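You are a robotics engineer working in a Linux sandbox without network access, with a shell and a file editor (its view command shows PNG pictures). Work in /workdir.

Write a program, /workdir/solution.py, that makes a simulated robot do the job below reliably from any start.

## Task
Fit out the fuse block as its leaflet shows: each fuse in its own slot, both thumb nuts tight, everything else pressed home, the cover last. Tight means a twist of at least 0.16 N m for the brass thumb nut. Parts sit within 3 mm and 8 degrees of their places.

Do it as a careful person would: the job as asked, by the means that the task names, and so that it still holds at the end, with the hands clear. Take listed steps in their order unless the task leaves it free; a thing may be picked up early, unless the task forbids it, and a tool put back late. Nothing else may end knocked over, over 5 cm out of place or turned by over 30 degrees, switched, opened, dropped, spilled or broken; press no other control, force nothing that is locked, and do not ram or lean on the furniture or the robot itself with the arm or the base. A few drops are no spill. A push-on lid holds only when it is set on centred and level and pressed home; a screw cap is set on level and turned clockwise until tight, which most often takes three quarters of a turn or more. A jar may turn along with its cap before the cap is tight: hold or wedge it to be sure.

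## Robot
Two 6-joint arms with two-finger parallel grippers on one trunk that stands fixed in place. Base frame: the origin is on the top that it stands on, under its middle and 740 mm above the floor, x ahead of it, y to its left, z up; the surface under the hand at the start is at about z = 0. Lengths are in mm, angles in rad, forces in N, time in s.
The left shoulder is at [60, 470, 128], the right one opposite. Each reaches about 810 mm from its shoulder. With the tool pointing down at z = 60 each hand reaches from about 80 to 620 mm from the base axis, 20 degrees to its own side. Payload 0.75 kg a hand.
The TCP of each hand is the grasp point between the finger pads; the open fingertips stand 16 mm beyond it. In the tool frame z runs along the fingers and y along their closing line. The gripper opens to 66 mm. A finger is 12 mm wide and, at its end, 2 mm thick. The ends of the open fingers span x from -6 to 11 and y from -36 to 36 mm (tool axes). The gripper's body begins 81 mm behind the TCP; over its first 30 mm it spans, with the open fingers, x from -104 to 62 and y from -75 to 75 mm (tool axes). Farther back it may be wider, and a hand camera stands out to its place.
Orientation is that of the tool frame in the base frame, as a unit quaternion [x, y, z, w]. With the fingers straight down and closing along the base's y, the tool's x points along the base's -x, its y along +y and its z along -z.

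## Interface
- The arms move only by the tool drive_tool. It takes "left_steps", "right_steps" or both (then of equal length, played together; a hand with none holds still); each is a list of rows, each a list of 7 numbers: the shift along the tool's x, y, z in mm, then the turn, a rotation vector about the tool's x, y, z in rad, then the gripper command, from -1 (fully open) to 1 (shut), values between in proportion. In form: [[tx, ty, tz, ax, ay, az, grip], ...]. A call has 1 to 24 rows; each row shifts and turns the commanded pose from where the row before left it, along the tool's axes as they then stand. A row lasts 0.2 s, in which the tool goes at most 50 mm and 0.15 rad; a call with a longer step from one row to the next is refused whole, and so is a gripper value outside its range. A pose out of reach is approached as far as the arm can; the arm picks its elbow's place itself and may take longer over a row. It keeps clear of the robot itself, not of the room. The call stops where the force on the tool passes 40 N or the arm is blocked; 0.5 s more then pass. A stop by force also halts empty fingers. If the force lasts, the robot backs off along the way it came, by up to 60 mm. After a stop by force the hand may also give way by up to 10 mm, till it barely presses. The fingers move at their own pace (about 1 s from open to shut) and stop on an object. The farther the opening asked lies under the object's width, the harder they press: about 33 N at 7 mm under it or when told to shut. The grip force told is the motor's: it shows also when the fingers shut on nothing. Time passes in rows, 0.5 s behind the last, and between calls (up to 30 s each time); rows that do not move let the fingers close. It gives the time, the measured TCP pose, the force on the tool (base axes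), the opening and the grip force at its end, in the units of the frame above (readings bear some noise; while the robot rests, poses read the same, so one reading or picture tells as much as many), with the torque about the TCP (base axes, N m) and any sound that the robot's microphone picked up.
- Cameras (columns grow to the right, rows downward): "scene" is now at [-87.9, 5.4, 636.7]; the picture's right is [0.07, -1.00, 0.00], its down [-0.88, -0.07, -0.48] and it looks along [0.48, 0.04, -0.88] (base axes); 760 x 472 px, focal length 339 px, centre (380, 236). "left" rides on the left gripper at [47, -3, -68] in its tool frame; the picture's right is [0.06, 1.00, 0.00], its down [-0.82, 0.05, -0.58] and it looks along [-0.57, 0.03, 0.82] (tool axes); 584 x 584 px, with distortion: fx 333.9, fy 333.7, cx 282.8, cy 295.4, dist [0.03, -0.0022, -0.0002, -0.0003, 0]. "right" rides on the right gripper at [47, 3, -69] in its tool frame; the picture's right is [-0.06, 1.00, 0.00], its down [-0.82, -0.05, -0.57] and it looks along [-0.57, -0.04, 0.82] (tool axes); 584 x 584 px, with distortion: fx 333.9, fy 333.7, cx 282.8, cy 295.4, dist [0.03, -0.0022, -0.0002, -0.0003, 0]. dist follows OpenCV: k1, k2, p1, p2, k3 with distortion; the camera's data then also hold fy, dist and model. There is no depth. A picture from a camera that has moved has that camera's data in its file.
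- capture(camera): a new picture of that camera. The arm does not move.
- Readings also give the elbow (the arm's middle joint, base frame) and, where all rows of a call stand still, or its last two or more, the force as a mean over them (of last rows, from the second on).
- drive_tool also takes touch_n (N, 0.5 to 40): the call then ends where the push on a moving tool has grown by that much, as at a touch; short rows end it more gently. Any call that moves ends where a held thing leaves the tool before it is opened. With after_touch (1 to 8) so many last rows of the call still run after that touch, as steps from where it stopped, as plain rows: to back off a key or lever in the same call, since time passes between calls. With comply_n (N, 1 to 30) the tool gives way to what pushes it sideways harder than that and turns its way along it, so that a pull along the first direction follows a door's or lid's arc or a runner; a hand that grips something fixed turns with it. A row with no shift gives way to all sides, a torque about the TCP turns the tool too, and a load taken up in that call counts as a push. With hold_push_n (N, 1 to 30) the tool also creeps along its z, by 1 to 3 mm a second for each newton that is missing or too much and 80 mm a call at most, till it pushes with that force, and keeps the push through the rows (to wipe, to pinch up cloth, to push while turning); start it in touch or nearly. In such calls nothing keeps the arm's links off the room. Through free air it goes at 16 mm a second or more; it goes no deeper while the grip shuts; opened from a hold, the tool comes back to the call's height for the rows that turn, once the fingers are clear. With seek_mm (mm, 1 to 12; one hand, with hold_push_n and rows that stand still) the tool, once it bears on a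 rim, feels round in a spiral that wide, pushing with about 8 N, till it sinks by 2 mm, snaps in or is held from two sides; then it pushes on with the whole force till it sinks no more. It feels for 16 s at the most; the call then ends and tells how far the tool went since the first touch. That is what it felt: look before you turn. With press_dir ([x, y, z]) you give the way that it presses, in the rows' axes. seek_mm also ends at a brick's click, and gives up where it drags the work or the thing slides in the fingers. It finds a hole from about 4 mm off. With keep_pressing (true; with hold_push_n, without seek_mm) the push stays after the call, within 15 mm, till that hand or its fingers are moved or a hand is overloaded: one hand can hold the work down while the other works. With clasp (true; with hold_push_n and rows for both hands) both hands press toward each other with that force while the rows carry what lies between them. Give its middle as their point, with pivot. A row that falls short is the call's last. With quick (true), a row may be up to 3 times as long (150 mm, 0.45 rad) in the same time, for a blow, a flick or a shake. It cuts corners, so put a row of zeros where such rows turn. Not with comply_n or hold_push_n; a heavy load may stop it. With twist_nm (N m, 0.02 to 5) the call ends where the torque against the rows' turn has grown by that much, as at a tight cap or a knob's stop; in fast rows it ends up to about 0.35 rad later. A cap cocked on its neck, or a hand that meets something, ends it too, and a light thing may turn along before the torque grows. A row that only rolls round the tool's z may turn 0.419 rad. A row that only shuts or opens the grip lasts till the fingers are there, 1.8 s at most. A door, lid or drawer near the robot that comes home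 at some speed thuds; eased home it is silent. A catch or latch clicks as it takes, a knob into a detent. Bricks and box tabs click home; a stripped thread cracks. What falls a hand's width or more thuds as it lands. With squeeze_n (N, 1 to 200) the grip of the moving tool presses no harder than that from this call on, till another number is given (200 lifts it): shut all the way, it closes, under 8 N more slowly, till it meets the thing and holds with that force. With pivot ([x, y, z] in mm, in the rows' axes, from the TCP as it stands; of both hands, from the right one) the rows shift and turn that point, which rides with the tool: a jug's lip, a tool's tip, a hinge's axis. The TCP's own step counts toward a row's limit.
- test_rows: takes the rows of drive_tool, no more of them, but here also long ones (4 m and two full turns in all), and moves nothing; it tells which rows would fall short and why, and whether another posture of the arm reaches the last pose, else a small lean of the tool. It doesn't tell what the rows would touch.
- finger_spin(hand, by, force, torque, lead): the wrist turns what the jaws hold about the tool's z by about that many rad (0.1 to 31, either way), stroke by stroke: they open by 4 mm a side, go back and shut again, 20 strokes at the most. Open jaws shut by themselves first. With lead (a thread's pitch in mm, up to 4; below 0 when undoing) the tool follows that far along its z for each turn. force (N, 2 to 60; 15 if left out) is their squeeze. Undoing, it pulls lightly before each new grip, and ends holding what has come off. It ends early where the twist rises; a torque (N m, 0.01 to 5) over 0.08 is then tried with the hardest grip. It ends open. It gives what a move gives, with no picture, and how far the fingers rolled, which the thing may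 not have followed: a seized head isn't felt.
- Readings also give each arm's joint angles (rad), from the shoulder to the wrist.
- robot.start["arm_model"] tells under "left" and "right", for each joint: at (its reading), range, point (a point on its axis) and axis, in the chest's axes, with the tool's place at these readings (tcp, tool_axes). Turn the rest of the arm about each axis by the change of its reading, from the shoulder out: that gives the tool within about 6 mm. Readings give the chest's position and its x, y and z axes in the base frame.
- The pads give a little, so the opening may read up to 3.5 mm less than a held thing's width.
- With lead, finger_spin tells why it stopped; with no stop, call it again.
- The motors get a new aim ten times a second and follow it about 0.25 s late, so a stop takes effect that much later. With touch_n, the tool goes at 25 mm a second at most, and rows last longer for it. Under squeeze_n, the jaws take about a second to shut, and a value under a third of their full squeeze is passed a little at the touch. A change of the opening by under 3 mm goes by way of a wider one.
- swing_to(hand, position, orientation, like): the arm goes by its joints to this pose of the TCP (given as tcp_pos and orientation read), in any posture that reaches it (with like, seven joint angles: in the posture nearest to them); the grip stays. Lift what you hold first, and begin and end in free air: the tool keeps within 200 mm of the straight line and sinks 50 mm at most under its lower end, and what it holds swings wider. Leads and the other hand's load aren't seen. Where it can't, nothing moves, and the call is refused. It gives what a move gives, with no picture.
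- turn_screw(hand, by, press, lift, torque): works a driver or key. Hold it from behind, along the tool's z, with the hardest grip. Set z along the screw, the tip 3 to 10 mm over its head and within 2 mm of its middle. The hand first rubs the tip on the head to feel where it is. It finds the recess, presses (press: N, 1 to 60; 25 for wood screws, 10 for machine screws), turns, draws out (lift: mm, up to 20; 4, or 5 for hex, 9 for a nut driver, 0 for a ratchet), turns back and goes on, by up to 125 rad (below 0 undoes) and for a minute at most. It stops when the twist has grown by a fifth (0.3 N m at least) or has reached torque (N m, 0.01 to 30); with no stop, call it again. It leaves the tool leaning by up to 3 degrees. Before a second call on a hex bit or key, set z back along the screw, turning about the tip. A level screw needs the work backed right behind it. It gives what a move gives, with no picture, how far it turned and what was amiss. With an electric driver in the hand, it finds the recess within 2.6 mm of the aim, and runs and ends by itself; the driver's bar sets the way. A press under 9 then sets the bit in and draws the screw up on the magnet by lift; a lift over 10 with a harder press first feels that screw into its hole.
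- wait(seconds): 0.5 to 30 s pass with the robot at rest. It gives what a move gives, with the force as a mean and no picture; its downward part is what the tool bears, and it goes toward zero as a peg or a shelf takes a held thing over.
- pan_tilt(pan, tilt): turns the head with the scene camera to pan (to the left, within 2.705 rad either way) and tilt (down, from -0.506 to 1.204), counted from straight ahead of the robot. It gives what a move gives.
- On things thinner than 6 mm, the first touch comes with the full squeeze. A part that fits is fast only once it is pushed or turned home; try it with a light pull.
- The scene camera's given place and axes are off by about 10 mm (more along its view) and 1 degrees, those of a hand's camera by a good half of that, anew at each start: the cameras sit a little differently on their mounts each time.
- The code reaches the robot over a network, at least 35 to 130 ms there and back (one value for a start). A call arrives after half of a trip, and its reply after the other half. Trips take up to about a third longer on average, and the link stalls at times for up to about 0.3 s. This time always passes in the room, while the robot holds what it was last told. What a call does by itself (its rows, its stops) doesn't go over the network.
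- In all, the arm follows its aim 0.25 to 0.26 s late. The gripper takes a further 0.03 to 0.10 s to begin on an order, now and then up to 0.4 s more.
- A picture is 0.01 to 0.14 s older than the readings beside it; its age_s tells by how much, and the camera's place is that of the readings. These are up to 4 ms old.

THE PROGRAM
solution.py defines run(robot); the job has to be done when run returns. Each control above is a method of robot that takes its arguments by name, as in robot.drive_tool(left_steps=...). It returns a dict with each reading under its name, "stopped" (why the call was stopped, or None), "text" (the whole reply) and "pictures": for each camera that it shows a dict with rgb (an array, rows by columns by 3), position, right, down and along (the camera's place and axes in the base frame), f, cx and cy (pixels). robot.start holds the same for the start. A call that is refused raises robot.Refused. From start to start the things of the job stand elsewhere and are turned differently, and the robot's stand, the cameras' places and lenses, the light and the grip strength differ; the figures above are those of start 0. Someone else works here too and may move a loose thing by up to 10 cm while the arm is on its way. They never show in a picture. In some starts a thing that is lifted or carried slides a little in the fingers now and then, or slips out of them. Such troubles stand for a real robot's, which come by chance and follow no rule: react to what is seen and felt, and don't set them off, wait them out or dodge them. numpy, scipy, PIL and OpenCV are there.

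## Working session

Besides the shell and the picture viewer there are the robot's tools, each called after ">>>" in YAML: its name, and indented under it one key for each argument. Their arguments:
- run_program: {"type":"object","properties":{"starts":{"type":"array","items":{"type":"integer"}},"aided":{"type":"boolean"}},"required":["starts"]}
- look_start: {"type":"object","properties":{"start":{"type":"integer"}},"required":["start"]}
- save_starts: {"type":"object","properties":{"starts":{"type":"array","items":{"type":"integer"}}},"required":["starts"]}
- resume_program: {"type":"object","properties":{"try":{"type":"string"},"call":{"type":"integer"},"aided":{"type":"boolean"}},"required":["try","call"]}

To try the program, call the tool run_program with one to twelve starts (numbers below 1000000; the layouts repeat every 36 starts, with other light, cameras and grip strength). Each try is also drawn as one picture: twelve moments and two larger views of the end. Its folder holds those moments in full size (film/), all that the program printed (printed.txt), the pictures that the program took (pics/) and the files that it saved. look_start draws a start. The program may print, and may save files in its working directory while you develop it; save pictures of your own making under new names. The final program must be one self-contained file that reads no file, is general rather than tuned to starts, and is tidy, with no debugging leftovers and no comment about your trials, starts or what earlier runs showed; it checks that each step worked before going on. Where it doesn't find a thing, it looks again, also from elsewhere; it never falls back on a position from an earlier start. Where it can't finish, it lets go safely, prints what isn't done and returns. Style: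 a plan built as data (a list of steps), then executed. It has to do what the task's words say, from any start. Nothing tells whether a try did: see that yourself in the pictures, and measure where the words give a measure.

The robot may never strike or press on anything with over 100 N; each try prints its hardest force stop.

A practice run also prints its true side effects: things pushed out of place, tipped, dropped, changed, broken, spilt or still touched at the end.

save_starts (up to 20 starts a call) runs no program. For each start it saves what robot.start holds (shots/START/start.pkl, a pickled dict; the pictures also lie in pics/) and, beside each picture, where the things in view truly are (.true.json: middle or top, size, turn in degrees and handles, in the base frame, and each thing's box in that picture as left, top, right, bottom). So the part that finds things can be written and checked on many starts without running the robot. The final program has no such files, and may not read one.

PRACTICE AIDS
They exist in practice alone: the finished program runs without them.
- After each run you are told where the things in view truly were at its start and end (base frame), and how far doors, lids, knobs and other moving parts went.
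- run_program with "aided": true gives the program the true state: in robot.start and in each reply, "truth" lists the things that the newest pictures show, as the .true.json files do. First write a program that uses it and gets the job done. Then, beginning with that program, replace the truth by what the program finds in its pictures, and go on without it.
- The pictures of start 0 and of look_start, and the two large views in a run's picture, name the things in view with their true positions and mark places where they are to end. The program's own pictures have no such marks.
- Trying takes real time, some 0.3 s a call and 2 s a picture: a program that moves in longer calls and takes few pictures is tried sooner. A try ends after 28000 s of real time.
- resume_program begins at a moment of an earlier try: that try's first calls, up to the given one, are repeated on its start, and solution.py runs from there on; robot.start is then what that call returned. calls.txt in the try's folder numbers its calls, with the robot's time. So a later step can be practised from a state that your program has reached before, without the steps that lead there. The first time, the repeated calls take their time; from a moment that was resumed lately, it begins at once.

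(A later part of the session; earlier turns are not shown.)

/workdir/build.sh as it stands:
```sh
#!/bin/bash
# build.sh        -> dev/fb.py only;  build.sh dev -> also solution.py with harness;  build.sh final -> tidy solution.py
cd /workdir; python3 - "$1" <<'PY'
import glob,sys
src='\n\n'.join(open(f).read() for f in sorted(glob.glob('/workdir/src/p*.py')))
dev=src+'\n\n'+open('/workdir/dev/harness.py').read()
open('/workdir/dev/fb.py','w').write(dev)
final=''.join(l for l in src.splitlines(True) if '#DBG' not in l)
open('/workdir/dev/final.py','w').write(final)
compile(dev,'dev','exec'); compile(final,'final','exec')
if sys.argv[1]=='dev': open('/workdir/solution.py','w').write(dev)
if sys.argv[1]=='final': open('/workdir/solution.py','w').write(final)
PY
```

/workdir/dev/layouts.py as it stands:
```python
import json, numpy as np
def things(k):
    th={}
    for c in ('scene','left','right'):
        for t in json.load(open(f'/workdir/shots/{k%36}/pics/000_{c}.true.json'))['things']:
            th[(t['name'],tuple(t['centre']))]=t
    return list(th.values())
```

```bash
cd /workdir; cat src/p8_bench.py src/p9_grasp.py
```

```text
# ---------------------------------------------------------------- what is known of the table, and how to learn more

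# Poses of the left hand, mirrored for the right: x, y, z, then yaw, pitch and roll in degrees.
PARKED = (330, 420, 280, 0, 0, 0)
OVER_BLOCK = ((30, 0, 190, 0, 10, 0), (10, 10, 150, -80, 0, 0), (0, -10, 140, 80, 10, 0), (0, 30, 130, 0, 15, -20),
              (0, 30, 130, -90, -30, 0))
OVER_TABLE = ((200, 60, 280, 0, 30, 0), (400, 140, 280, 45, 30, 0), (380, 380, 280, 20, 25, 0),
              (410, 380, 280, -90, 30, 0), (130, 440, 250, -90, 25, 0))
TABLE = ((-60, -640), (700, 640))


def mirrored(arm, x, y, z, yaw, pitch, roll):
    side = np.sign(arm.chain.shoulder[1])
    return shift(x, side * y, z) @ turn(z=side * yaw * DEG) @ turn(y=pitch * DEG) @ turn(x=side * roll * DEG) @ DOWN


def apart(a, b):
    return norm((a - b)[..., :2])


@dataclass(eq=False)
class Hint:
    """A patch of colour that may be a part."""
    kind: Kind
    score: float
    point: np.ndarray


class Bench:
    """The arms, the things on the table, and the looks that find them."""

    def __init__(self, robot, kinds):
        self.arms = [Arm(robot, side) for side in ("left", "right")]
        self.calibration = Calibration(self.arms)
        self.fixed = robot_things()
        self.loose = list(kinds)   # the parts that are yet to be fitted
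        self.cover = None          # its pose while it stands on the table
        self.hints = []
        self.strays = set()        # the kinds that may have come to lie on the block

    @property
    def block(self):
        return self.calibration.block

    @property
    def screens(self):
        return [box(108, 190, 8 - BLOCK_TOP, 0, at=self.block)]

    def nearest_first(self, point):
        return sorted(self.arms, key=lambda arm: apart(arm.chain.shoulder, point))

    def room(self, hints=True):
        things = self.fixed + (COVER.things(self.cover) if self.cover is not None else [])
        for hint in self.hints:
            if hints and hint.score > 0.5 and hint.kind is not COVER and hint.point[2] < BLOCK_TOP:
                things.append(column(0.75 * hint.kind.patch[0], hint.point[2] + hint.kind.patch[2] + 2, shift(*hint.point[:2])))
        return Room(things)

    def forget(self, kind, pose):
        """Takes a part that is about to be picked up out of the obstacles."""
        self.hints = [hint for hint in self.hints if apart(hint.point, apply(pose, kind.middle)) > 0.5 * kind.radius + 14]
        if kind is COVER:
            self.cover = None

    def travel(self, arm, q, load=np.zeros((0, 3)), rest=1, alone=True):
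        """Takes the arm, with the points of its load, to the posture; the other arm makes way first."""
        for other in self.arms:
            if alone and other is not arm:
                self.park(other)
        if q is None:
            raise Setback(f"the {arm.side} arm does not reach there")
        arm.follow(self.room().route(arm, q, np.vstack([hand_points(arm.opening), load])), rest)

    def park(self, arm):
        if arm.miss(mirrored(arm, *PARKED)) > 30:
            self.travel(arm, arm.solve(mirrored(arm, *PARKED)), rest=0, alone=False)

    def look_from(self, arm, q):
        arm.grip = -1.0
        self.travel(arm, q, rest=2)
        return arm.look()

    def calibrate(self):
        """Finds the block, and from it and the fingers where each hand and its camera truly are."""
        for arm in self.arms:
            arm.swing(arm.solve(mirrored(arm, *PARKED)))
        for arm in self.arms:
            views, sighted = [], 0
            for guess in ((250, 0), (250, 120), (250, -120), (330, 0), (180, 0)):
                for spot in OVER_BLOCK:
                    middle = guess if self.block is None else self.block[:2, 3]
                    views.append(self.look_from(arm, arm.nearest(shift(*middle) @ mirrored(arm, *spot))))
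                    sighted += self.calibration.add_block(views[-1], search=True)
                    if self.block is None:
                        break
                if sighted >= 4:
                    break
            fingers = self.calibration.add_fingers(views)
            note("calibrated", arm.side, sighted, len(views), fingers)  #DBG
            if sighted < 3:
                raise Setback(f"the {arm.side} camera does not find the block")
            self.calibration.update()
        self.fixed += block_things(self.block)
        note("block", self.block[:3, 3], heading(self.block) / DEG)  #DBG

    def survey(self):
        """Looks over the whole table."""
        views = []
        for arm in self.arms[::-1]:
            own = [self.look_from(arm, arm.nearest(mirrored(arm, *spot))) for spot in OVER_TABLE]
            arm.table_colour = np.median([view.table_colour() for view in own], 0).astype(np.float32)
            views += own
        return views

    def take_stock(self):
        """Finds the leaflet, the fuse rest and the cover, and notes where the other parts seem to lie."""
        views = self.survey()
        chart = Chart(views, Relief(self.fixed), *TABLE)
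        beyond = (chart.points[..., 0] > self.block[0, 3] + 90) & (chart.points[..., 0] < 600)
        for _, foot in chart.peaks("paper", (12, LEAFLET_WIDTH, 6), beyond, np.arange(-6, 7, 1.5) * DEG, 1):
            self.fixed += leaflet_things(foot @ shift(-10))
            note("leaflet", foot[:3, 3])  #DBG
        for _, rest in chart.peaks("wood", REST_SIZE, 1, count=1):
            self.fixed.append(cuboid(*REST_SIZE, shift(*rest[:2, 3])))
            note("rest", rest[:3, 3])  #DBG
        self.take_hints(views, *TABLE)
        fits = [recognise(COVER, views, hint.point, Relief(self.fixed), self.screens)
                for hint in self.hints if hint.kind is COVER]
        note("covers", [(pose[:2, 3].round(), round(match, 2)) for pose, match in fits])  #DBG
        if fits:
            self.cover = max(fits, key=lambda found: found[1])[0]
            self.hints = [hint for hint in self.hints if apart(hint.point, self.cover[:3, 3]) > 50]
            self.hints.append(Hint(COVER, 1, self.cover[:3, 3]))

    def take_hints(self, views, low, high):
        """Adds the patches that the views show in that stretch to the hints, in place of those that they repeat."""
        ground = Relief(self.fixed)
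        chart = Chart(views, ground, low, high)
        in_reach = np.min([apart(chart.points, arm.chain.shoulder) for arm in self.arms], 0) < 720
        on_table = in_reach & (chart.points[..., 2] < 15)
        on_block = (chart.points[..., 2] == BLOCK_TOP) & (np.abs(apply(inv(self.block), chart.points)[..., 0] - LABEL_X) > 8)
        for kind in dict.fromkeys(self.loose):
            allowed = on_table | (on_block & (kind in self.strays))
            for score, pose in chart.peaks(kind.paint, kind.patch, allowed, np.arange(12 if kind is COVER else 1) * PI / 12):
                same = [hint for hint in self.hints if hint.kind is kind and apart(hint.point, pose[:3, 3]) < 20]
                if score > max([0.1] + [0.7 * hint.score for hint in same]):
                    self.hints = [hint for hint in self.hints if hint not in same] + [Hint(kind, score, pose[:3, 3])]

    def look_at(self, point, heights=(85, 130)):
        """Two views of the point from different sides, which also renew the hints round it."""
        arm = self.nearest_first(point)[0]
        room, hand = self.room(), hand_points(FULL_OPENING)
        outward = (point - arm.chain.shoulder) * [1, 1, 0]
        bearing = np.arctan2(outward[1], outward[0])
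        options = []
        for spin, lean, back, height in product((0, -50, 50, -100, 100), (0, 20, -15, -30), (0, 45, 90, -40), heights):
            pose = pointing(point - back * outward / norm(outward) + [0, 0, height], bearing + spin * DEG, lean * DEG, bearing)
            q, camera = arm.solve(pose), pose @ arm.mount
            ray, local = point - camera[:3, 3], apply(inv(camera), point)
            across, down = local[:2] / local[2]
            if q is None or abs(across) > 0.25 + max(0, -down - 0.25) or abs(down) > 0.6:
                continue
            cost = norm(ray) + 150 * (1 + ray[2] / norm(ray)) + 0.1 * abs(spin) + 0.3 * abs(lean) + 3 / arm.leeway(q)
            if room.margin(pose, hand) >= 10:
                options.append((cost + 200 * room.ground.hides(point, camera[:3, 3]), spin, q))
        views = []
        while options and len(views) < 2:
            _, spin, q = min(options, key=lambda option: option[0])
            options = [option for option in options if abs(option[1] - spin) > 60]
            views.append(self.look_from(arm, q))
        if views:
            self.hints = [hint for hint in self.hints if apart(hint.point, point) > 45]
            self.take_hints(views, point - 140, point + 140)
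        return views

    def look_at_seat(self, kind, seat):
        """The pose of a part that stands in or over the seat, or None."""
        views = self.look_at(apply(seat, kind.middle))
        starts = [shift(z=height) @ seat for height in np.linspace(-6, kind.entry, 12)]
        pose, match = fit(kind.shape, views, starts, [1, 1, 2, 0.05, 0.05, 0.03], screens=self.screens)
        note("at seat", (inv(seat) @ pose)[:3, 3], match)  #DBG
        return pose if match > kind.sure and apart(pose[:3, 3], seat[:3, 3]) < 3 else None

    def tour_block(self):
        for x, y in product((-65, 65), (-110, 0, 110)):
            yield apply(self.block, [x, y, 10 - BLOCK_TOP])

    def find(self, kind):
        """The pose of a loose part of the kind: looks at the hints, and looks for more where they fail."""
        visited = []

        def follow_hints(least):
            while hints := [hint for hint in self.hints if hint.kind is kind and hint.score > least
                            and all(apart(hint.point, point) > 20 for point in visited)]:
                point = max(hints, key=lambda hint: hint.score).point
                visited.append(point)
                note("look at", kind.name, point, max(hint.score for hint in hints))  #DBG
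                views = self.look_at(point + [0, 0, kind.patch[2] / 2])
                near = [hint for hint in self.hints if hint.kind is kind and apart(hint.point, point) < 40]
                if views and near:
                    point = max(near, key=lambda hint: hint.score).point
                    visited.append(point)
                    pose = identify(kind, views, point, Relief(self.fixed), self.screens)
                    if pose is not None:
                        return pose
            return None

        def sweeps():
            yield 0.35
            for point in visited[:1]:
                self.look_at(point, heights=(190, 230))
            yield 0.18
            for point in self.tour_block():
                self.look_at(point)
                yield 0.3
            self.take_hints(self.survey(), *TABLE)
            visited.clear()
            yield 0.1

        for least in sweeps():
            pose = follow_hints(least)
            if pose is not None:
                return pose
        raise Lost(f"no {kind.name} is to be seen")

    def block_in(self, view):
        """The block's pose as this view puts it, which makes up for what the calibration leaves in its posture."""
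        sighting = sight_block(view, self.block, 0.3)
        if sighting is None:
            note("block not sighted")  #DBG
            return self.block
        step = gap(self.block, view.pose @ inv(sighting[0]))
        note("block here", step[:3], step[3:] / DEG)  #DBG
        return nudge(self.block, step * [1, 1, 0, 0, 0, 1]) if norm(step[:3]) < 4 else self.block

    def free_spots(self):
        """Points on the table with room round them: some that both arms reach, some close to either."""
        grid = np.mgrid[60:520:5, -520:520:5].transpose(1, 2, 0)
        free = 5 * cv2.distanceTransform(np.uint8(self.room().widened[1](grid) == 0), cv2.DIST_L2, 5)
        spans = np.array([apart(grid, arm.chain.shoulder[:2]) for arm in self.arms])
        spots = []
        for excess, enough in [(spans.max(0) - 560, 60)] * 3 + [(np.abs(span - 380) - 80, 130) for span in spans]:
            score = np.minimum(free, enough) - 0.5 * np.maximum(excess, 0) - 0.02 * apart(grid, self.block[:2, 3])
            for spot, _ in spots:
                score[apart(grid, spot[:2]) < 70] = -np.inf
            cell = np.unravel_index(np.argmax(score), score.shape)
            spots.append((np.r_[grid[cell], 0], free[cell]))
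        return spots
# ---------------------------------------------------------------- choosing how to hold a part

STAGE = (22, 47, 0)   # where a fuse is laid on the block, to be taken again at a slant
REGRASP = 3.0         # the cost of putting a part down and taking it again
MARGIN_COSTS = {1: 5.0, 4: 1.2, 10: 0.3, 22: 0.0}
EXACT = ((np.eye(4), 0),)   # by how much a hand may be turned against the part, and at what cost
SKEW = EXACT + tuple((turn(x=angle * DEG), 2.5) for angle in (-15, 15))
TOPPLED = EXACT + tuple((turn(y=angle * DEG), 4) for angle in (-35, 35))


@dataclass(eq=False)
class Hold:
    """A way in which an arm holds a part."""
    arm: Arm
    kind: Kind
    width: float
    held: np.ndarray   # the part's pose in the tool frame
    turns: int

    @property
    def sound(self):
        """Whether the fingers stand as far apart as the part is wide."""
        return abs(self.arm.opening + 1.2 - self.width) < 3

    @property
    def load(self):
        return apply(self.held, np.vstack([solid.points for solid in self.kind.shape] + [self.kind.corners]))


@dataclass
class Reach:
    """A pose of the hand at a part."""
    cost: float
    part: np.ndarray   # the part's pose, turned about its axis as the hold needs it
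    tool: np.ndarray
    opening: float
    grounded: bool     # whether the fingertips come down to what the part lies on


def holds(arms, kind):
    """All holds, but for turns of the part that leave it the same."""
    height, beyond = kind.pinch
    return [Hold(arm, kind, width, inv(shift(z=height) @ turn(z=quarter * PI / 2) @ turn(y=tip * DEG) @ DOWN
                                       @ shift(*[0, 0, beyond] - TIP)), kind.turns)
            for arm in arms for quarter, width in zip((1, 0), kind.widths) if width for tip in range(-165, 181, 15)]


def best_reach(hold, pose, room, slacks=EXACT, seating=False, shunned=()):
    """The cheapest pose in which the hand has that hold on a part at the pose, or None."""
    arm, kind, best = hold.arm, hold.kind, None
    pinch = shift(*apply(hold.held, [0, 0, kind.pinch[0]]))
    for spin, (slack, cost) in product(range(hold.turns), slacks):
        part = pose @ turn(z=2 * PI * spin / hold.turns)
        tool = part @ inv(hold.held) @ pinch @ slack @ inv(pinch)
        lean = np.arccos(np.clip(-tool[2, 2], -1, 1)) / DEG
        if lean > (kind.lean + 12 if seating else 50):
            continue
        cost += (lean / 20) ** 2 + 6 * (lean > 38 and tool[2, 3] < BLOCK_TOP)
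        cost += 5 * sum(norm(gap(tool, other) * LEVER) < 30 for other in shunned)
        if (best and cost >= best.cost) or arm.solve(tool) is None:
            continue
        if slacks is TOPPLED:
            tool = shift(z=np.min(apply(part, kind.corners)[:, 2]) - np.min(apply(tool, hold.load)[:, 2])) @ tool
        for play, extra in ((8, 0),) if seating else ((14, 0), (7, 1)):
            opening = min(hold.width + play, FULL_OPENING)
            hand = hand_points(opening)
            tips = apply(tool, hand[hand[:, 2] > TIP[2] - 10])
            rise = np.max(room.widened[0](tips) + 0.5 - tips[:, 2])
            raised = shift(z=max(rise, 0)) @ tool
            postures = [arm.solve(shift(z=height) @ raised) for height in (0, 20)]
            if rise > (0 if seating else 4.5) or any(q is None for q in postures) or abs(postures[0] - postures[1]).max() > 1:
                continue
            total = cost + extra + MARGIN_COSTS.get(room.margin(raised, hand), np.inf) + 0.1 / min(map(arm.leeway, postures))
            if total < (best.cost if best else np.inf):
                best = Reach(total, part, raised, opening, rise > 0)
    return best


def put_slacks(kind):
    return TOPPLED if kind in FUSES else EXACT


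def stages(bench, kind):
    """The poses in which a part may be put down on its way."""
    lies = [lie for lie in kind.lies if lie is kind.lies[0] or lie is ON_SIDE]
    poses = [kind.laid(spot, turn(z=quarter * PI / 2) @ lie) for spot, free in bench.free_spots() if free > kind.radius + 8
             for lie in lies for quarter in range(1 if lie is UPRIGHT and kind.turns > 2 else 4)]
    if kind in FUSES:
        poses += [bench.block @ kind.laid(np.array(STAGE), turn(z=yaw) @ ON_SIDE) for yaw in (0, PI)]
    return poses


def plan_pick(bench, room, kind, pose, seat, shunned):
    """The cheapest way from the pose to the seat: the first hold, its reach, and where to put the part down (or None)."""
    def reaches(place, **options):
        return {hold: reach for hold in choices if (reach := best_reach(hold, place, room, **options))}

    def cheapest(picks):
        return min(((reach.cost + onward[hold][0], hold) for hold, reach in picks.items() if hold in onward),
                   key=lambda choice: choice[0], default=(np.inf, None))

    choices = holds(bench.arms, kind)
    picks = reaches(pose, slacks=SKEW, shunned=shunned)
    onward = {hold: (reach.cost, None) for hold, reach in reaches(seat, seating=True).items()}
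    if picks and cheapest(picks)[0] > min(reach.cost for reach in picks.values()) + min(onward.values(), default=[0])[0] + REGRASP:
        stops = [(stage, reaches(stage, slacks=put_slacks(kind)), reaches(stage, shunned=shunned))
                 for stage in stages(bench, kind)]
        for stage, puts, retakes in 3 * stops:
            rest = REGRASP + cheapest(retakes)[0]
            for hold, put in puts.items():
                if put.cost + rest < onward.get(hold, [np.inf])[0]:
                    onward[hold] = put.cost + rest, stage
    cost, hold = cheapest(picks)
    note("plan", kind.name, len(picks), cost)  #DBG
    return hold and (hold, picks[hold], onward[hold][1])
```

```bash
cd /workdir; cat src/pa_job.py; cat dev/harness.py
```

```text
# ---------------------------------------------------------------- the work

ATTEMPTS = 7
NUT_THREAD = 5.5   # how far a nut runs on the thread
TIGHT = 0.21       # the twist to which it is taken, in N m
SHOWING = (300, 100, 270, -110, -60, 0)   # the left hand shows the flasher's blades to the right one, or mirrored


class Fitter:
    """Picks up, carries and fits the parts."""

    def __init__(self, bench):
        self.bench = bench
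        self.hold = None     # of the part in hand
        self.shunned = []    # poses of a hand in which a pick has failed

    def carry(self, tool, rest=1):
        self.bench.travel(self.hold.arm, self.hold.arm.nearest(tool), self.hold.load, rest)
        self.check_hold()

    def check_hold(self):
        if not self.hold.sound:
            raise Setback(f"the fingers stand {self.hold.arm.opening} mm apart on the {self.hold.kind.name}")

    def pick(self, hold, reach):
        arm, kind, tool = hold.arm, hold.kind, reach.tool
        up = np.array([0, 0, 1]) - tool[2, 1] * tool[:3, 1]   # between the fingers' planes
        clear = apply(reach.part, kind.corners)[:, 2].max() - apply(tool, TIP)[2] + 6
        arm.set_opening(reach.opening)
        self.bench.travel(arm, arm.nearest(shift(*up * (clear + 14)) @ tool), rest=2)
        seen, match = fit(kind.shape, [arm.look()], reach.part, [2.5, 2.5, 0, 0, 0, 0.04 * (kind.turns != ROUND)],
                          screens=self.bench.screens, effort=200)
        note("hover", arm.side, gap(reach.part, seen)[:3], gap(reach.part, seen)[5] / DEG, match)  #DBG
        if match < 0.7 * kind.sure or norm(gap(reach.part, seen)[:3]) > 8:
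            raise Setback(f"the {kind.name} is not where it was seen")
        tool = seen @ inv(reach.part) @ tool
        arm.settle(shift(*up * clear) @ tool)
        arm.move(shift(z=-1.2 * reach.grounded) @ tool, learn=False)
        note("down", gap(tool, arm.pose())[:3])  #DBG
        if (arm.pose() - tool)[2, 3] > 1.5:
            arm.move(shift(z=-1 - 1.2 * reach.grounded) @ tool, learn=False)
        if arm.miss(tool) > 3.5 or (arm.pose() - tool)[2, 3] > 3:
            raise Setback(f"the fingers do not get down beside the {kind.name}")
        arm.set_opening(0, squeeze_n=200)
        arm.drive([], rest=1)
        pinch = [0, 0, kind.pinch[0]]
        offset = apply(inv(arm.pose()) @ seen, pinch) - apply(hold.held, pinch)
        self.hold = replace(hold, held=shift(*offset * [1, 0, 1]) @ hold.held)
        note("shut", offset, arm.opening, arm.reply[arm.side + "_finger_force"])  #DBG
        self.check_hold()
        arm.rise(35)
        self.check_hold()

    def look_in_hand(self):
        """Takes a picture, and corrects the hold along the fingers' width, where the grip does not centre the part."""
        hold, view = self.hold, self.hold.arm.look()
        seen, match = fit(hold.kind.shape, [view], view.hand @ hold.held, [2, 0, 0, 0, 0, 0], view.hand, effort=100)
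        note("in hand", gap(hold.held, inv(view.hand) @ seen)[0], match)  #DBG
        note_truth(hold, view)  #DBG
        if match > 0.25:
            hold.held = inv(view.hand) @ seen
        return view

    def release(self, opening):
        arm = self.hold.arm
        arm.press(0)
        arm.set_opening(opening)
        self.hold = None
        arm.rise(40)

    def put_down(self, stage):
        hold, arm = self.hold, self.hold.arm
        reach = best_reach(hold, stage, self.bench.room(), put_slacks(hold.kind))
        if reach is None:
            raise Setback(f"there is no room to put the {hold.kind.name} down")
        note("put", arm.side, stage[:3, 3], reach.cost)  #DBG
        self.carry(shift(z=22) @ reach.tool)
        arm.move(shift(z=5) @ reach.tool, 40)
        arm.move(shift(z=-1) @ reach.tool, 12, learn=False)
        self.bench.hints.append(Hint(hold.kind, 1, np.r_[apply(stage, hold.kind.middle)[:2], apply(stage, hold.kind.corners)[:, 2].min()]))
        self.release(reach.opening)

    def fetch(self, kind, pose, seat):
        """Gets the part into a hold in which it can be fitted, putting it down on the way where need be."""
        bench = self.bench
        for _ in range(4):
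            bench.forget(kind, pose)
            plan = (plan_pick(bench, bench.room(), kind, pose, seat, self.shunned)
                    or plan_pick(bench, bench.room(hints=False), kind, pose, seat, self.shunned))
            try:
                if not plan:
                    raise Setback(f"no hand gets at the {kind.name}")
                hold, reach, stage = plan
                note("pick", hold.arm.side, reach.tool[:3, 3], "z", reach.tool[:3, 2], "x", reach.tool[:3, 0], reach.opening, reach.cost, hold.arm.solve(reach.tool))  #DBG
                self.shunned.append(reach.tool)
                self.pick(hold, reach)
                self.shunned.pop()
            except Setback:
                bench.hints.append(Hint(kind, 1, apply(pose, kind.middle) * [1, 1, 0]))
                raise
            if stage is None:
                return
            self.put_down(stage)
            pose = identify(kind, [hold.arm.look()], bench.hints[-1].point, Relief(bench.fixed), bench.screens)
            if pose is None:
                bench.strays.add(kind)
                pose = bench.find(kind)
        raise Setback(f"the {kind.name} does not come into a hold that serves")

    def find_blades(self):
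        """Shows the flasher's underside to the other hand's camera, to learn which way its blades run."""
        hold, bench = self.hold, self.bench
        watcher = bench.arms[hold.arm is bench.arms[0]]
        self.carry(mirrored(hold.arm, *SHOWING), rest=3)
        for elevation, bearing in ((20, -70), (10, -90), (25, -55)):
            tips = apply(hold.arm.pose() @ hold.held, [0, 0, 5])
            aim = mirrored(watcher, 0, 0, 0, bearing, -elevation - 30, 0)
            ray = mirrored(watcher, 0, 0, 0, bearing, -elevation - 90, 0)[:3, 2]
            bench.travel(watcher, watcher.solve(shift(*tips - 120 * ray - (aim @ watcher.mount)[:3, 3]) @ aim), rest=3, alone=False)
            view = watcher.look()
            part = hold.arm.pose() @ hold.held
            starts = [part @ turn(z=i * PI / 18) for i in range(18)]
            seen, match = fit(FLASHER_BLADES, [view], starts, [3, 3, 1, 0, 0, 0.1], part, effort=1500)
            note("blades", (inv(part) @ seen)[:3, 3], heading(inv(part) @ seen) / DEG, match)  #DBG
            if match > 0.3:
                hold.held, hold.turns = hold.held @ turn(z=heading(inv(part) @ seen)), 2
                return
        raise Setback("the flasher's blades are not to be made out")

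    def insert(self, seat):
        """One try at taking the part in hand home."""
        hold, arm, kind, bench = self.hold, self.hold.arm, self.hold.kind, self.bench
        reach = best_reach(hold, seat, bench.room(hints=False), seating=True)
        if reach is None:
            raise Setback(f"the {kind.name} cannot be fitted as it is held")
        self.carry(shift(z=kind.entry + 15) @ reach.tool, rest=2)
        seat = bench.block_in(self.look_in_hand()) @ inv(bench.block) @ reach.part

        def over_seat(height):
            return shift(z=height) @ seat @ inv(hold.held)

        def offset():
            return (arm.pose() @ hold.held - seat)[:3, 3]

        def at(tag): note("  ", tag, (inv(seat) @ arm.pose() @ hold.held)[:3, 3], rotvec(inv(seat) @ arm.pose() @ hold.held) / DEG, arm.reply[arm.side + "_contact_force"], arm.opening, arm.sounds)  #DBG
        note("insert", arm.side, reach.tool[:3, 2], reach.cost, arm.q)  #DBG
        arm.sounds = ""
        arm.settle(over_seat(kind.entry + 4))
        at("over")  #DBG
        for height in np.linspace(kind.entry - kind.bite, 0, 2 + int(kind.entry / 8)):
            arm.move(over_seat(height), 12, learn=False)
            at(round(height))  #DBG
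            if offset()[2] > height + 2 or kind.bite < 3:
                arm.seek(max(kind.push, 8), 4)
                at("seek")  #DBG
                if offset()[2] > height + 2:
                    break
            if offset()[2] < 2 or "snap" in arm.sounds:
                break
        entered = offset()[2] < kind.entry - 2
        for force in (kind.push, kind.push + 8):
            if entered and kind.push and "snap" not in arm.sounds:
                arm.press(force)
                at("press")  #DBG
        self.check_hold()
        if "snap" in arm.sounds if kind.push else offset()[2] < 2.5 and norm(offset()[:2]) < 3:
            self.release(reach.opening)
            return True
        if not entered and offset()[2] < kind.entry + 8:   # it stands on the rim, which tells how far it sticks out
            hold.held = inv(arm.pose()) @ shift(z=kind.entry - offset()[2]) @ arm.pose() @ hold.held
        arm.move(over_seat(kind.entry + 15), learn=False)
        return False

    def recover(self, kind):
        """Lays down what is in hand, or notes where it was lost, and lifts the hands."""
        bench, hold = self.bench, self.hold
        bench.strays.add(kind)
        if hold and hold.sound:
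            room = bench.room()
            options = [(reach.cost, i, stage) for i, stage in enumerate(stages(bench, kind))
                       if (reach := best_reach(hold, stage, room, put_slacks(kind)))]
            for _, _, stage in sorted(options)[:3]:
                with suppress(Setback):
                    self.put_down(stage)
                    break
        if self.hold:
            bench.hints.append(Hint(kind, 1, apply(hold.arm.pose(), TIP) * [1, 1, 0]))
            self.hold = None
        for arm in bench.arms:
            if arm.grip == 1:
                arm.set_opening(max(kind.widths) + 8)
            if arm.pose()[2, 3] < 130:
                with suppress(Setback):
                    arm.rise(40)

    def fit(self, kind, seat):
        """Takes a part of the kind from the table to its seat, and a nut on till it is tight."""
        bench, at_seat = self.bench, False
        for _ in range(ATTEMPTS):
            try:
                pose = bench.look_at_seat(kind, seat) if at_seat else None
                if pose is None or kind.push or (pose - seat)[2, 3] > 3:
                    self.fetch(kind, bench.find(kind) if pose is None else pose, seat)
                    if kind is FLASHER:
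                        self.find_blades()
                    if not any(self.insert(seat) for _ in range(3)):
                        raise Setback(f"the {kind.name} does not go home")
                if kind is NUT:
                    self.tighten(seat @ shift(z=-NUT_THREAD))
                break
            except Setback as setback:
                print(f"Setback: {setback}.")
                note("SETBACK", setback)  #DBG
                at_seat = (not (self.hold and self.hold.sound)
                           and any(norm(apply(arm.pose(), TIP) - apply(seat, kind.middle)) < 35 for arm in bench.arms))
                self.recover(kind)
                if isinstance(setback, Lost):
                    raise
        else:
            raise Setback(f"the {kind.name} is not in after {ATTEMPTS} attempts")
        bench.loose.remove(kind)
        bench.hints = [hint for hint in bench.hints if hint.kind in bench.loose]
        bench.fixed += kind.things(seat @ shift(z=-NUT_THREAD * (kind is NUT)))

    def tighten(self, seat):
        """Runs the nut down in strokes that keep the fingers off the strip's body, then pulls it tight."""
        bench = self.bench
        middle = heading(bench.block) + PI * ((inv(bench.block) @ seat)[0, 3] > 0)

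        def at(yaw, across=0.7):
            return pointing(seat[:3, 3] + [0, 0, 22], middle + yaw * DEG) @ shift(-across)

        def line_up(pose):
            for _ in range(3):
                x, y, z, _, _, roll = gap(np.eye(4), inv(pose) @ arm.pose())
                if abs(x) < 1.4 and abs(y) < 2 and -2.2 < z < 3.2 and abs(roll) < 4 * DEG:
                    break
                arm.settle(shift(z=18) @ pose)
                arm.move(pose, learn=False)

        def stroke(pose, squeeze, angle, step, twist):
            """Gives how far the hand turned till the twist stopped it, or None if it turned freely."""
            line_up(correction @ pose)
            arm.set_opening(0, squeeze_n=squeeze)
            if abs(arm.opening + 1 - NUT.widths[0]) > 3:
                raise Setback("the nut is not between the fingers")
            before = arm.q[5]
            stop = arm.roll(angle, step, twist_nm=twist)
            turned = (arm.q[5] - before) * arm.chain.sense
            note("stroke", squeeze, turned / DEG, (inv(correction @ pose) @ arm.pose())[:3, 3], arm.opening, arm.reply[arm.side + "_torque"][2], bool(stop), arm.sounds)  #DBG
            arm.set_opening(30)
            arm.roll(-turned, 0.41)
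            return turned if stop else None

        choices = [(arm, first) for first in range(45, -1, -5) for arm in bench.nearest_first(seat[:3, 3])
                   if all(arm.solve(at(yaw)) is not None for yaw in range(-45, first + 1, 5))]
        if not choices:
            raise Setback("no hand can turn the nut")
        arm, first = choices[0]
        arm.set_opening(30)
        bench.travel(arm, arm.nearest(shift(z=34) @ at(first)), rest=2)
        correction = bench.block_in(arm.look()) @ inv(bench.block)
        pulls = 0
        for _ in range(50):
            if pulls == 0 and stroke(at(first), 20, (first + 45) * DEG, 0.27, 0.1) is None:
                continue
            turned = stroke(at(min(first, 20), 2), 200, 0.6, 0.025, TIGHT)
            if pulls and turned is not None and turned < 12 * DEG:
                arm.rise(40)
                return
            pulls = 0 if turned is None else pulls + 1
        raise Setback("the nut does not come tight")


@dataclass
class Step:
    kind: Kind
    seat: np.ndarray   # in the block's frame

    def __str__(self):
        return f"{self.kind.name} at ({self.seat[0, 3]:.0f}, {self.seat[1, 3]:.0f})"


PLAN = [
    Step(STRIP, shift(0, STUD_Y, 2.3)),
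    *(Step(NUT, shift(x, STUD_Y, 4 + NUT_THREAD)) for x in STUD_XS),
    *(Step(BOOT, shift(x, STUD_Y, 18)) for x in STUD_XS),
    *(Step(kind, shift(FUSE_X, y, -7)) for kind, y in zip(FUSES[::-1], FUSE_YS[::-1])),
    *(Step(RELAY, shift(SOCKET_X, y, -10.5)) for y in RELAY_YS),
    Step(FLASHER, shift(SOCKET_X, FLASHER_Y, -10.5)),
    Step(COVER, shift(z=-26) @ turn(z=PI / 2)),
]


def run(robot):
    bench = Bench(robot, [step.kind for step in PLAN])
    fitter, remaining = Fitter(bench), list(PLAN)
    try:
        bench.calibrate()
        bench.take_stock()
        while remaining:
            checkpoint(fitter, remaining)  #DBG
            fitter.fit(remaining[0].kind, bench.block @ remaining[0].seat)
            remaining.pop(0)
        print("The block is fitted out.")
    except Setback as setback:
        print(f"Stopped: {setback}. Not fitted: {'; '.join(map(str, remaining))}.")
    for arm in bench.arms:
        with suppress(Setback):
            bench.park(arm)
# ---- development harness
import os, pickle, time, traceback, json, resource
np.set_printoptions(precision=2, suppress=True, linewidth=250)
_S = dict(n=0, clock=0.0, out=None, t0=time.time(), resume=None)
_KINDS = {k.name: k for k in [STRIP, NUT, BOOT, RELAY, FLASHER, COVER, *FUSES]}

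def note(*a):
    if _S['out']: print(f"{_S['n']:4d} {_S['clock']:6.1f}", *[round(float(x), 3) if isinstance(x, float) else x for x in a], file=_S['out'], flush=True)

def note_truth(hold, view):
    mid = apply(view.hand @ hold.held, (hold.kind.corners.min(0) + hold.kind.corners.max(0)) / 2)
    ts = [t for t in _S.get('truth') or [] if norm(np.array(t['centre']) - mid) < 25]
    for t in ts[:1]: note('   truth', t['name'], np.array(t['centre']) - mid, t['tilt'], t['yaw'])

def checkpoint(fitter, remaining):
    b = fitter.bench
    note('=====', remaining[0], 'cpu', round(time.process_time()), 'real', round(time.time() - _S['t0']), 'MB', resource.getrusage(0).ru_maxrss // 1024)
    st = dict(n=_S['n'], clock=_S['clock'], left=len(remaining), block=b.block, fixed=b.fixed, cover=b.cover, loose=[k.name for k in b.loose],
              strays=[k.name for k in b.strays], hints=[(h.kind.name, h.score, h.point) for h in b.hints],
              arms=[{k: v for k, v in a.__dict__.items() if k not in ('robot', 'chain', 'reply')} for a in b.arms])
    if _S.get('save', True):
        with open('states.pkl', 'ab') as f: pickle.dump(st, f)

def _read(path):
    out = []
    with open(path, 'rb') as f:
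        while True:
            try: out.append(pickle.load(f))
            except Exception: return out

def restore(b, st):
    b.calibration.block, b.fixed, b.cover = st['block'], list(st['fixed']), st['cover']
    b.loose = [_KINDS[n] for n in st['loose']]; b.strays = {_KINDS[n] for n in st['strays']}
    b.hints = [Hint(_KINDS[n], s, p) for n, s, p in st['hints']]
    for a, d in zip(b.arms, st['arms']): a.__dict__.update(d)

class Log:
    def __init__(self, robot, start):
        self.robot, self.start, self.Refused = robot, start, robot.Refused
        self.f = open('log.pkl', 'wb'); self.dump('start', {}, start)
    def dump(self, name, kw, r):
        q = dict(r)
        q['pictures'] = {c: {k: (v if k != 'rgb' else None) for k, v in p.items()} for c, p in r.get('pictures', {}).items()}
        for c, p in r.get('pictures', {}).items():
            if p['rgb'] is not None:
                os.makedirs('raw', exist_ok=True); cv2.imwrite(f"raw/{_S['n']:04d}_{c}.png", p['rgb'][..., ::-1])
        pickle.dump((_S['n'], name, kw, q), self.f); self.f.flush()
    def __getattr__(self, name):
        def call(**kw):
            _S['n'] += 1
            try: r = getattr(self.robot, name)(**kw)
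            except self.Refused as e:
                note('REFUSED', name, str(e)[:150]); self.dump(name, kw, dict(refused=str(e))); raise
            _S['clock'] = r.get('clock', _S['clock']); self.dump(name, kw, r); _S['truth'] = r.get('truth')
            if r.get('stopped') and 'torque' not in r['stopped'] and 'sank' not in r['stopped']: note('STOP', r['stopped'][:130])
            if r.get('heard') and r['heard'] != 'snap': note('HEARD', r['heard'])
            return r
        return call

def start_from(st):
    global PLAN
    calibrate, take_stock = Bench.calibrate, Bench.take_stock
    Bench.calibrate = lambda self: restore(self, st); Bench.take_stock = lambda self: None
    PLAN = PLAN[len(PLAN) - st['left']:]
    _S['n'], _S['clock'] = st['n'], st['clock']

_run = run
def run(robot):
    _S['out'] = open('out.txt', 'w'); start = robot.start
    if start['clock'] > 5:
        d = open('/workdir/resume.txt').read().strip()
        st = min(_read(d + '/states.pkl'), key=lambda s: abs(s['clock'] - start['clock']))
        start = {**_read(d + '/log.pkl')[0][3], **{k: v for k, v in start.items() if k != 'pictures'}}
        start_from(st)
    try: _run(Log(robot, start))
    except Exception:
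        note('CRASH', traceback.format_exc()); raise
    note('END', 'cpu', round(time.process_time()), 'real', round(time.time() - _S['t0']))
```

```bash
cd /workdir; cat dev/e3.py; cat dev/rep.py; cat dev/sub.py; ./build.sh dev; (cd dev; nohup nice python3 e3.py $(seq 0 35) > /tmp/e3.out 2>&1 &) ; sleep 1; echo started
```

```text
from d1 import *
from layouts import things
import json, fb
class R: pass
def bench_for(k):
    r=R(); r.start=pickle.load(open(f'/workdir/shots/{k}/start.pkl','rb'))
    b=Bench(r,[s.kind for s in PLAN]); parts=[]
    B,F=pickle.load(open('/workdir/dev/places.pkl','rb'))[k]
    b.calibration.block=B; b.fixed+=block_things(B)+leaflet_things(F)
    for t in things(k):
        c=np.array(t['centre'],float); n=t['name']
        if n=='fuse block' or 'block' in n: b.calibration.block=shift(c[0],c[1],40); b.fixed+=block_things(b.block)
        elif n=='xleaflet': b.fixed+=leaflet_things(shift(c[0],c[1])@turn(z=wrap(t['yaw']*DEG,PI/2))@shift(-96))
        elif n=='fuse rest': b.fixed.append(cuboid(*REST_SIZE,shift(c[0],c[1])))
        elif n in KIND:
            kd=KIND[n]; yaw=t['yaw']*DEG+(0 if kd is COVER else PI/2)
            p=kd.laid(np.r_[c[:2],0],turn(z=yaw)@kd.lies[0]); odd=kd in FUSES and (abs(c[2]-3)>0.6 or t['tilt']!=90)
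            parts.append((kd,p,odd)); b.hints.append(Hint(kd,0.8,np.r_[c[:2],0]))
            if kd is COVER: b.cover=p
    return b,parts
def desc(hold,reach):
    return f"{hold.arm.side[0]}{np.arccos(min(1,-reach.tool[2,2]))/DEG:.0f}/{reach.cost:.1f}"
if __name__=='__main__':
  for k in map(int,sys.argv[1:]):
    b,parts=bench_for(k); o=[]; t0=time.time()
    if b.block is None: print(k,'no block',[t['name'] for t in things(k)]); continue
    for st in PLAN:
        seat=b.block@st.seat; c=[p for p in parts if p[0] is st.kind]
        if c:
            kd,p,odd=c[0]; parts[:]=[x for x in parts if x is not c[0]]; s=kd.name[:3]+('?' if odd else '')+':'
            for _ in range(4):
                b.forget(kd,p)
                pl=plan_pick(b,b.room(),kd,p,seat,[])
                if not pl: s+='FAIL' if not odd else 'x'; break
                h,r,stage=pl; s+=desc(h,r)
                if stage is None: s+='>'+desc(h,best_reach(h,seat,b.room(),seating=True))[1:]; break
                s+='B' if stage[2,3]>30 else 'T'; p=stage
            o.append(s)
        b.fixed+=st.kind.things(seat@shift(z=-NUT_THREAD*(st.kind is NUT)))
    print(k,b.block[:2,3],*o,round(time.time()-t0),flush=True)
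"""offline access to a run: states, arms, views"""
import sys, glob, importlib, pickle, lib, fb
from fb import *
from off import crop, show, tile, plane
class R_: pass
class Run:
    def __init__(s,name):
        s.d=name if name.startswith('/') else sorted(glob.glob(f'/workdir/runs/*{name}'))[-1]
        s.log={n:(nm,kw,r) for n,nm,kw,r in lib.read_log(s.d)}; s.states=fb._read(s.d+'/states.pkl')
        r=R_(); r.start=s.log[min(s.log)][2]; r.Refused=Exception
        s.bench=Bench(r,[]); s.at(0)
    def at(s,n):
        st=[x for x in s.states if x['n']<=n] or s.states[:1]
        fb.restore(s.bench,st[-1])
        k=max([m for m in s.log if m<=n and 'left_tcp_pos' in s.log[m][2]],default=min(s.log))
        for a in s.bench.arms: a.read(s.log[k][2])
        return s.bench
    def view(s,n):
        b=s.at(n); (c,p),=s.log[n][2]['pictures'].items(); p=dict(p); p['rgb']=cv2.imread(f'{s.d}/raw/{n:04d}_{c}.png')[...,::-1].copy()
        a=b.arms[c=='right']; return View(p,a,a.q)
    def pics(s,a=1,b=10**9): return [n for n in s.log if s.log[n][0]=='capture' and a<=n<=b]
    def truth(s,n,name=''): return [t for t in s.log[n][2].get('truth',[]) if name in t['name']]
def full(v,z=1,gam=.7): return cv2.resize(np.uint8((v.rgb[::-1,::-1]/255.)**gam*255),None,fx=z,fy=z,interpolation=cv2.INTER_AREA)
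def sub(f,a,b):
    f='/workdir/src/'+f; s=open(f).read(); assert s.count(a)==1,(f,s.count(a),a); open(f,'w').write(s.replace(a,b))
def between(f,a,b,new):
    f='/workdir/src/'+f; s=open(f).read(); i=s.index(a); j=s.index(b,i) if b else len(s); open(f,'w').write(s[:i]+new+s[j:])
started
```

>>> run_program:
  starts: [0,3,2]
  aided: true

```text
start 0: the program ran to its end; ended at 1166 s after 640 calls; force stops 0; side effects: none; picture: runs/026_start0/film.png
truly, at the start (base frame, mm): main fuse strip middle [224.0, -387.0, 7.0], turned 156.0 degrees; orange fuse middle [356.0, 230.0, 3.0], turned 151.0 degrees; red fuse middle [162.0, 361.0, 3.0], turned -107.0 degrees; blue fuse middle [213.0, 140.0, 8.0], turned -90.0 degrees; yellow fuse middle [333.0, 156.0, 3.0], turned 33.0 degrees; white fuse middle [105.0, -23.0, 3.0], turned -91.0 degrees; green fuse middle [273.0, 469.0, 3.0], turned 39.0 degrees; black relay middle [128.0, 239.0, 18.0], turned 149.0 degrees; black relay middle [126.0, 151.0, 18.0], turned -24.0 degrees; silver flasher can middle [334.0, 73.0, 22.0], turned 156.0 degrees; brass thumb nut middle [63.0, -55.0, 7.0], turned 157.0 degrees; red stud boot middle [286.0, -296.0, 7.0], turned 138.0 degrees; brass thumb nut middle [201.0, -244.0, 7.0], turned -157.0 degrees; red stud boot middle [203.0, -182.0, 7.0], turned -49.0 degrees; clear cover middle [391.0, -120.0, 48.0], turned 78.0 degrees; fuse rest middle [270.0, 305.0, 7.0], turned -90.0 degrees
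truly, at the end (base frame, mm): main fuse strip middle [244.0, -68.0, 50.0], turned -92.0 degrees; orange fuse middle [356.0, 230.0, 3.0], turned 151.0 degrees; red fuse middle [162.0, 361.0, 3.0], turned -107.0 degrees; blue fuse middle [211.0, 182.0, 3.0], turned -155.0 degrees; yellow fuse middle [333.0, 156.0, 3.0], turned 33.0 degrees; white fuse middle [221.0, -34.0, 44.0], turned -90.0 degrees; green fuse middle [273.0, 469.0, 3.0], turned 39.0 degrees; black relay middle [128.0, 239.0, 18.0], turned 149.0 degrees; black relay middle [126.0, 151.0, 18.0], turned -24.0 degrees; silver flasher can middle [334.0, 73.0, 22.0], turned 156.0 degrees; brass thumb nut middle [273.0, -68.0, 51.0], turned -34.0 degrees; red stud boot middle [273.0, -68.0, 68.0], turned 44.0 degrees; brass thumb nut middle [217.0, -68.0, 51.0], turned -83.0 degrees; red stud boot middle [217.0, -68.0, 66.0], turned 105.0 degrees; clear cover middle [391.0, -120.0, 48.0], turned 78.0 degrees; fuse rest middle [270.0, 305.0, 7.0], turned -90.0 degrees
Setback: the fingers do not get down beside the blue fuse.
Setback: the fingers stand 0.4 mm apart on the blue fuse.
Setback: no hand gets at the blue fuse.
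Setback: no hand gets at the blue fuse.
Setback: no hand gets at the blue fuse.
Setback: no hand gets at the blue fuse.
Setback: no hand gets at the blue fuse.
Stopped: the blue fuse is not in after 7 attempts. Not fitted: blue fuse at (-24, -16); green fuse at (-24, 7); orange fuse at (-24, 30); yellow fuse at (-24, 53); red fuse at (-24, 76); relay at (22, 69); relay at (22, 25); flasher at (22, -21); cover at (0, 0).

start 3: the program ran to its end; ended at 1866 s after 1025 calls; force stops 0; side effects: none; picture: runs/026_start3/film.png
truly, at the start (base frame, mm): main fuse strip middle [22.0, -231.0, 7.0], turned -70.0 degrees; orange fuse middle [336.0, 250.0, 3.0], turned 133.0 degrees; red fuse middle [54.0, 240.0, 3.0], turned 143.0 degrees; blue fuse middle [199.0, 543.0, 3.0], turned 167.0 degrees; yellow fuse middle [353.0, 354.0, 3.0], turned 108.0 degrees; white fuse middle [274.0, 529.0, 3.0], turned 164.0 degrees; green fuse middle [114.0, 263.0, 3.0], turned 112.0 degrees; black relay middle [382.0, 432.0, 18.0], turned -107.0 degrees; black relay middle [357.0, 145.0, 18.0], turned -166.0 degrees; brass thumb nut middle [157.0, -250.0, 7.0], turned -95.0 degrees; red stud boot middle [98.0, -149.0, 7.0], turned 39.0 degrees; brass thumb nut middle [327.0, -38.0, 7.0], turned 75.0 degrees; red stud boot middle [73.0, -91.0, 7.0], turned -140.0 degrees; clear cover middle [310.0, -302.0, 48.0], turned -111.0 degrees; fuse rest middle [220.0, 355.0, 7.0], turned -90.0 degrees; leaflet middle [524.0, 121.0, 133.0], turned -90.0 degrees
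truly, at the end (base frame, mm): main fuse strip middle [194.0, -18.0, 50.0], turned 88.0 degrees; orange fuse middle [171.0, 85.0, 43.0], turned -90.0 degrees; red fuse middle [171.0, 131.0, 44.0], turned -90.0 degrees; blue fuse middle [171.0, 39.0, 43.0], turned -90.0 degrees; yellow fuse middle [171.0, 108.0, 43.0], turned -90.0 degrees; white fuse middle [171.0, 16.0, 43.0], turned -90.0 degrees; green fuse middle [171.0, 62.0, 43.0], turned -90.0 degrees; black relay middle [217.0, 80.0, 48.0], turned 180.0 degrees; black relay middle [217.0, 124.0, 48.0], turned 0.0 degrees; silver flasher can middle [217.0, 34.0, 52.0], turned 91.0 degrees; brass thumb nut middle [167.0, -18.0, 51.0], turned 2.0 degrees; red stud boot middle [223.0, -18.0, 66.0], turned -107.0 degrees; brass thumb nut middle [223.0, -18.0, 51.0], turned 30.0 degrees; red stud boot middle [167.0, -18.0, 68.0], turned -165.0 degrees; clear cover middle [195.0, 55.0, 62.0], turned 90.0 degrees; fuse rest middle [220.0, 355.0, 7.0], turned -90.0 degrees
Setback: the white fuse is not where it was seen.
Setback: the left arm stopped in row 1 (left hand): the held thing left the tool.
The block is fitted out.

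start 2: the program ran to its end; ended at 2048 s after 1101 calls; force stops 0; side effects: none; picture: runs/026_start2/film.png
truly, at the start (base frame, mm): main fuse strip middle [433.0, -153.0, 7.0], turned -108.0 degrees; orange fuse middle [142.0, 75.0, 3.0], turned -34.0 degrees; red fuse middle [372.0, 406.0, 3.0], turned 93.0 degrees; blue fuse middle [91.0, 204.0, 3.0], turned -8.0 degrees; yellow fuse middle [169.0, -107.0, 3.0], turned 136.0 degrees; white fuse middle [216.0, 390.0, 3.0], turned -128.0 degrees; green fuse middle [138.0, 32.0, 3.0], turned 83.0 degrees; black relay middle [427.0, 115.0, 18.0], turned -147.0 degrees; black relay middle [369.0, 94.0, 18.0], turned 165.0 degrees; silver flasher can middle [142.0, 316.0, 22.0], turned -125.0 degrees; brass thumb nut middle [373.0, -236.0, 7.0], turned 17.0 degrees; red stud boot middle [330.0, -513.0, 7.0], turned -19.0 degrees; brass thumb nut middle [310.0, -238.0, 7.0], turned -90.0 degrees; red stud boot middle [279.0, -199.0, 7.0], turned -59.0 degrees; clear cover middle [445.0, -381.0, 48.0], turned -158.0 degrees; fuse rest middle [320.0, 255.0, 7.0], turned -90.0 degrees
truly, at the end (base frame, mm): main fuse strip middle [294.0, -118.0, 50.0], turned -92.0 degrees; orange fuse middle [271.0, -15.0, 43.0], turned -90.0 degrees; red fuse middle [271.0, 31.0, 43.0], turned -90.0 degrees; blue fuse middle [271.0, -61.0, 43.0], turned -90.0 degrees; yellow fuse middle [271.0, 8.0, 44.0], turned -90.0 degrees; white fuse middle [271.0, -84.0, 43.0], turned -90.0 degrees; green fuse middle [271.0, -38.0, 43.0], turned -90.0 degrees; black relay middle [317.0, 24.0, 48.0], turned 180.0 degrees; black relay middle [317.0, -20.0, 48.0], turned -1.0 degrees; silver flasher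 can middle [318.0, -66.0, 53.0], turned -90.0 degrees; brass thumb nut middle [267.0, -118.0, 51.0], turned -55.0 degrees; red stud boot middle [323.0, -118.0, 68.0], turned -87.0 degrees; brass thumb nut middle [323.0, -118.0, 51.0], turned 76.0 degrees; red stud boot middle [267.0, -118.0, 68.0], turned -89.0 degrees; clear cover middle [295.0, -45.0, 62.0], turned 90.0 degrees; fuse rest middle [320.0, 255.0, 7.0], turned -90.0 degrees
Setback: the fingers do not get down beside the flasher.
The block is fitted out.
```

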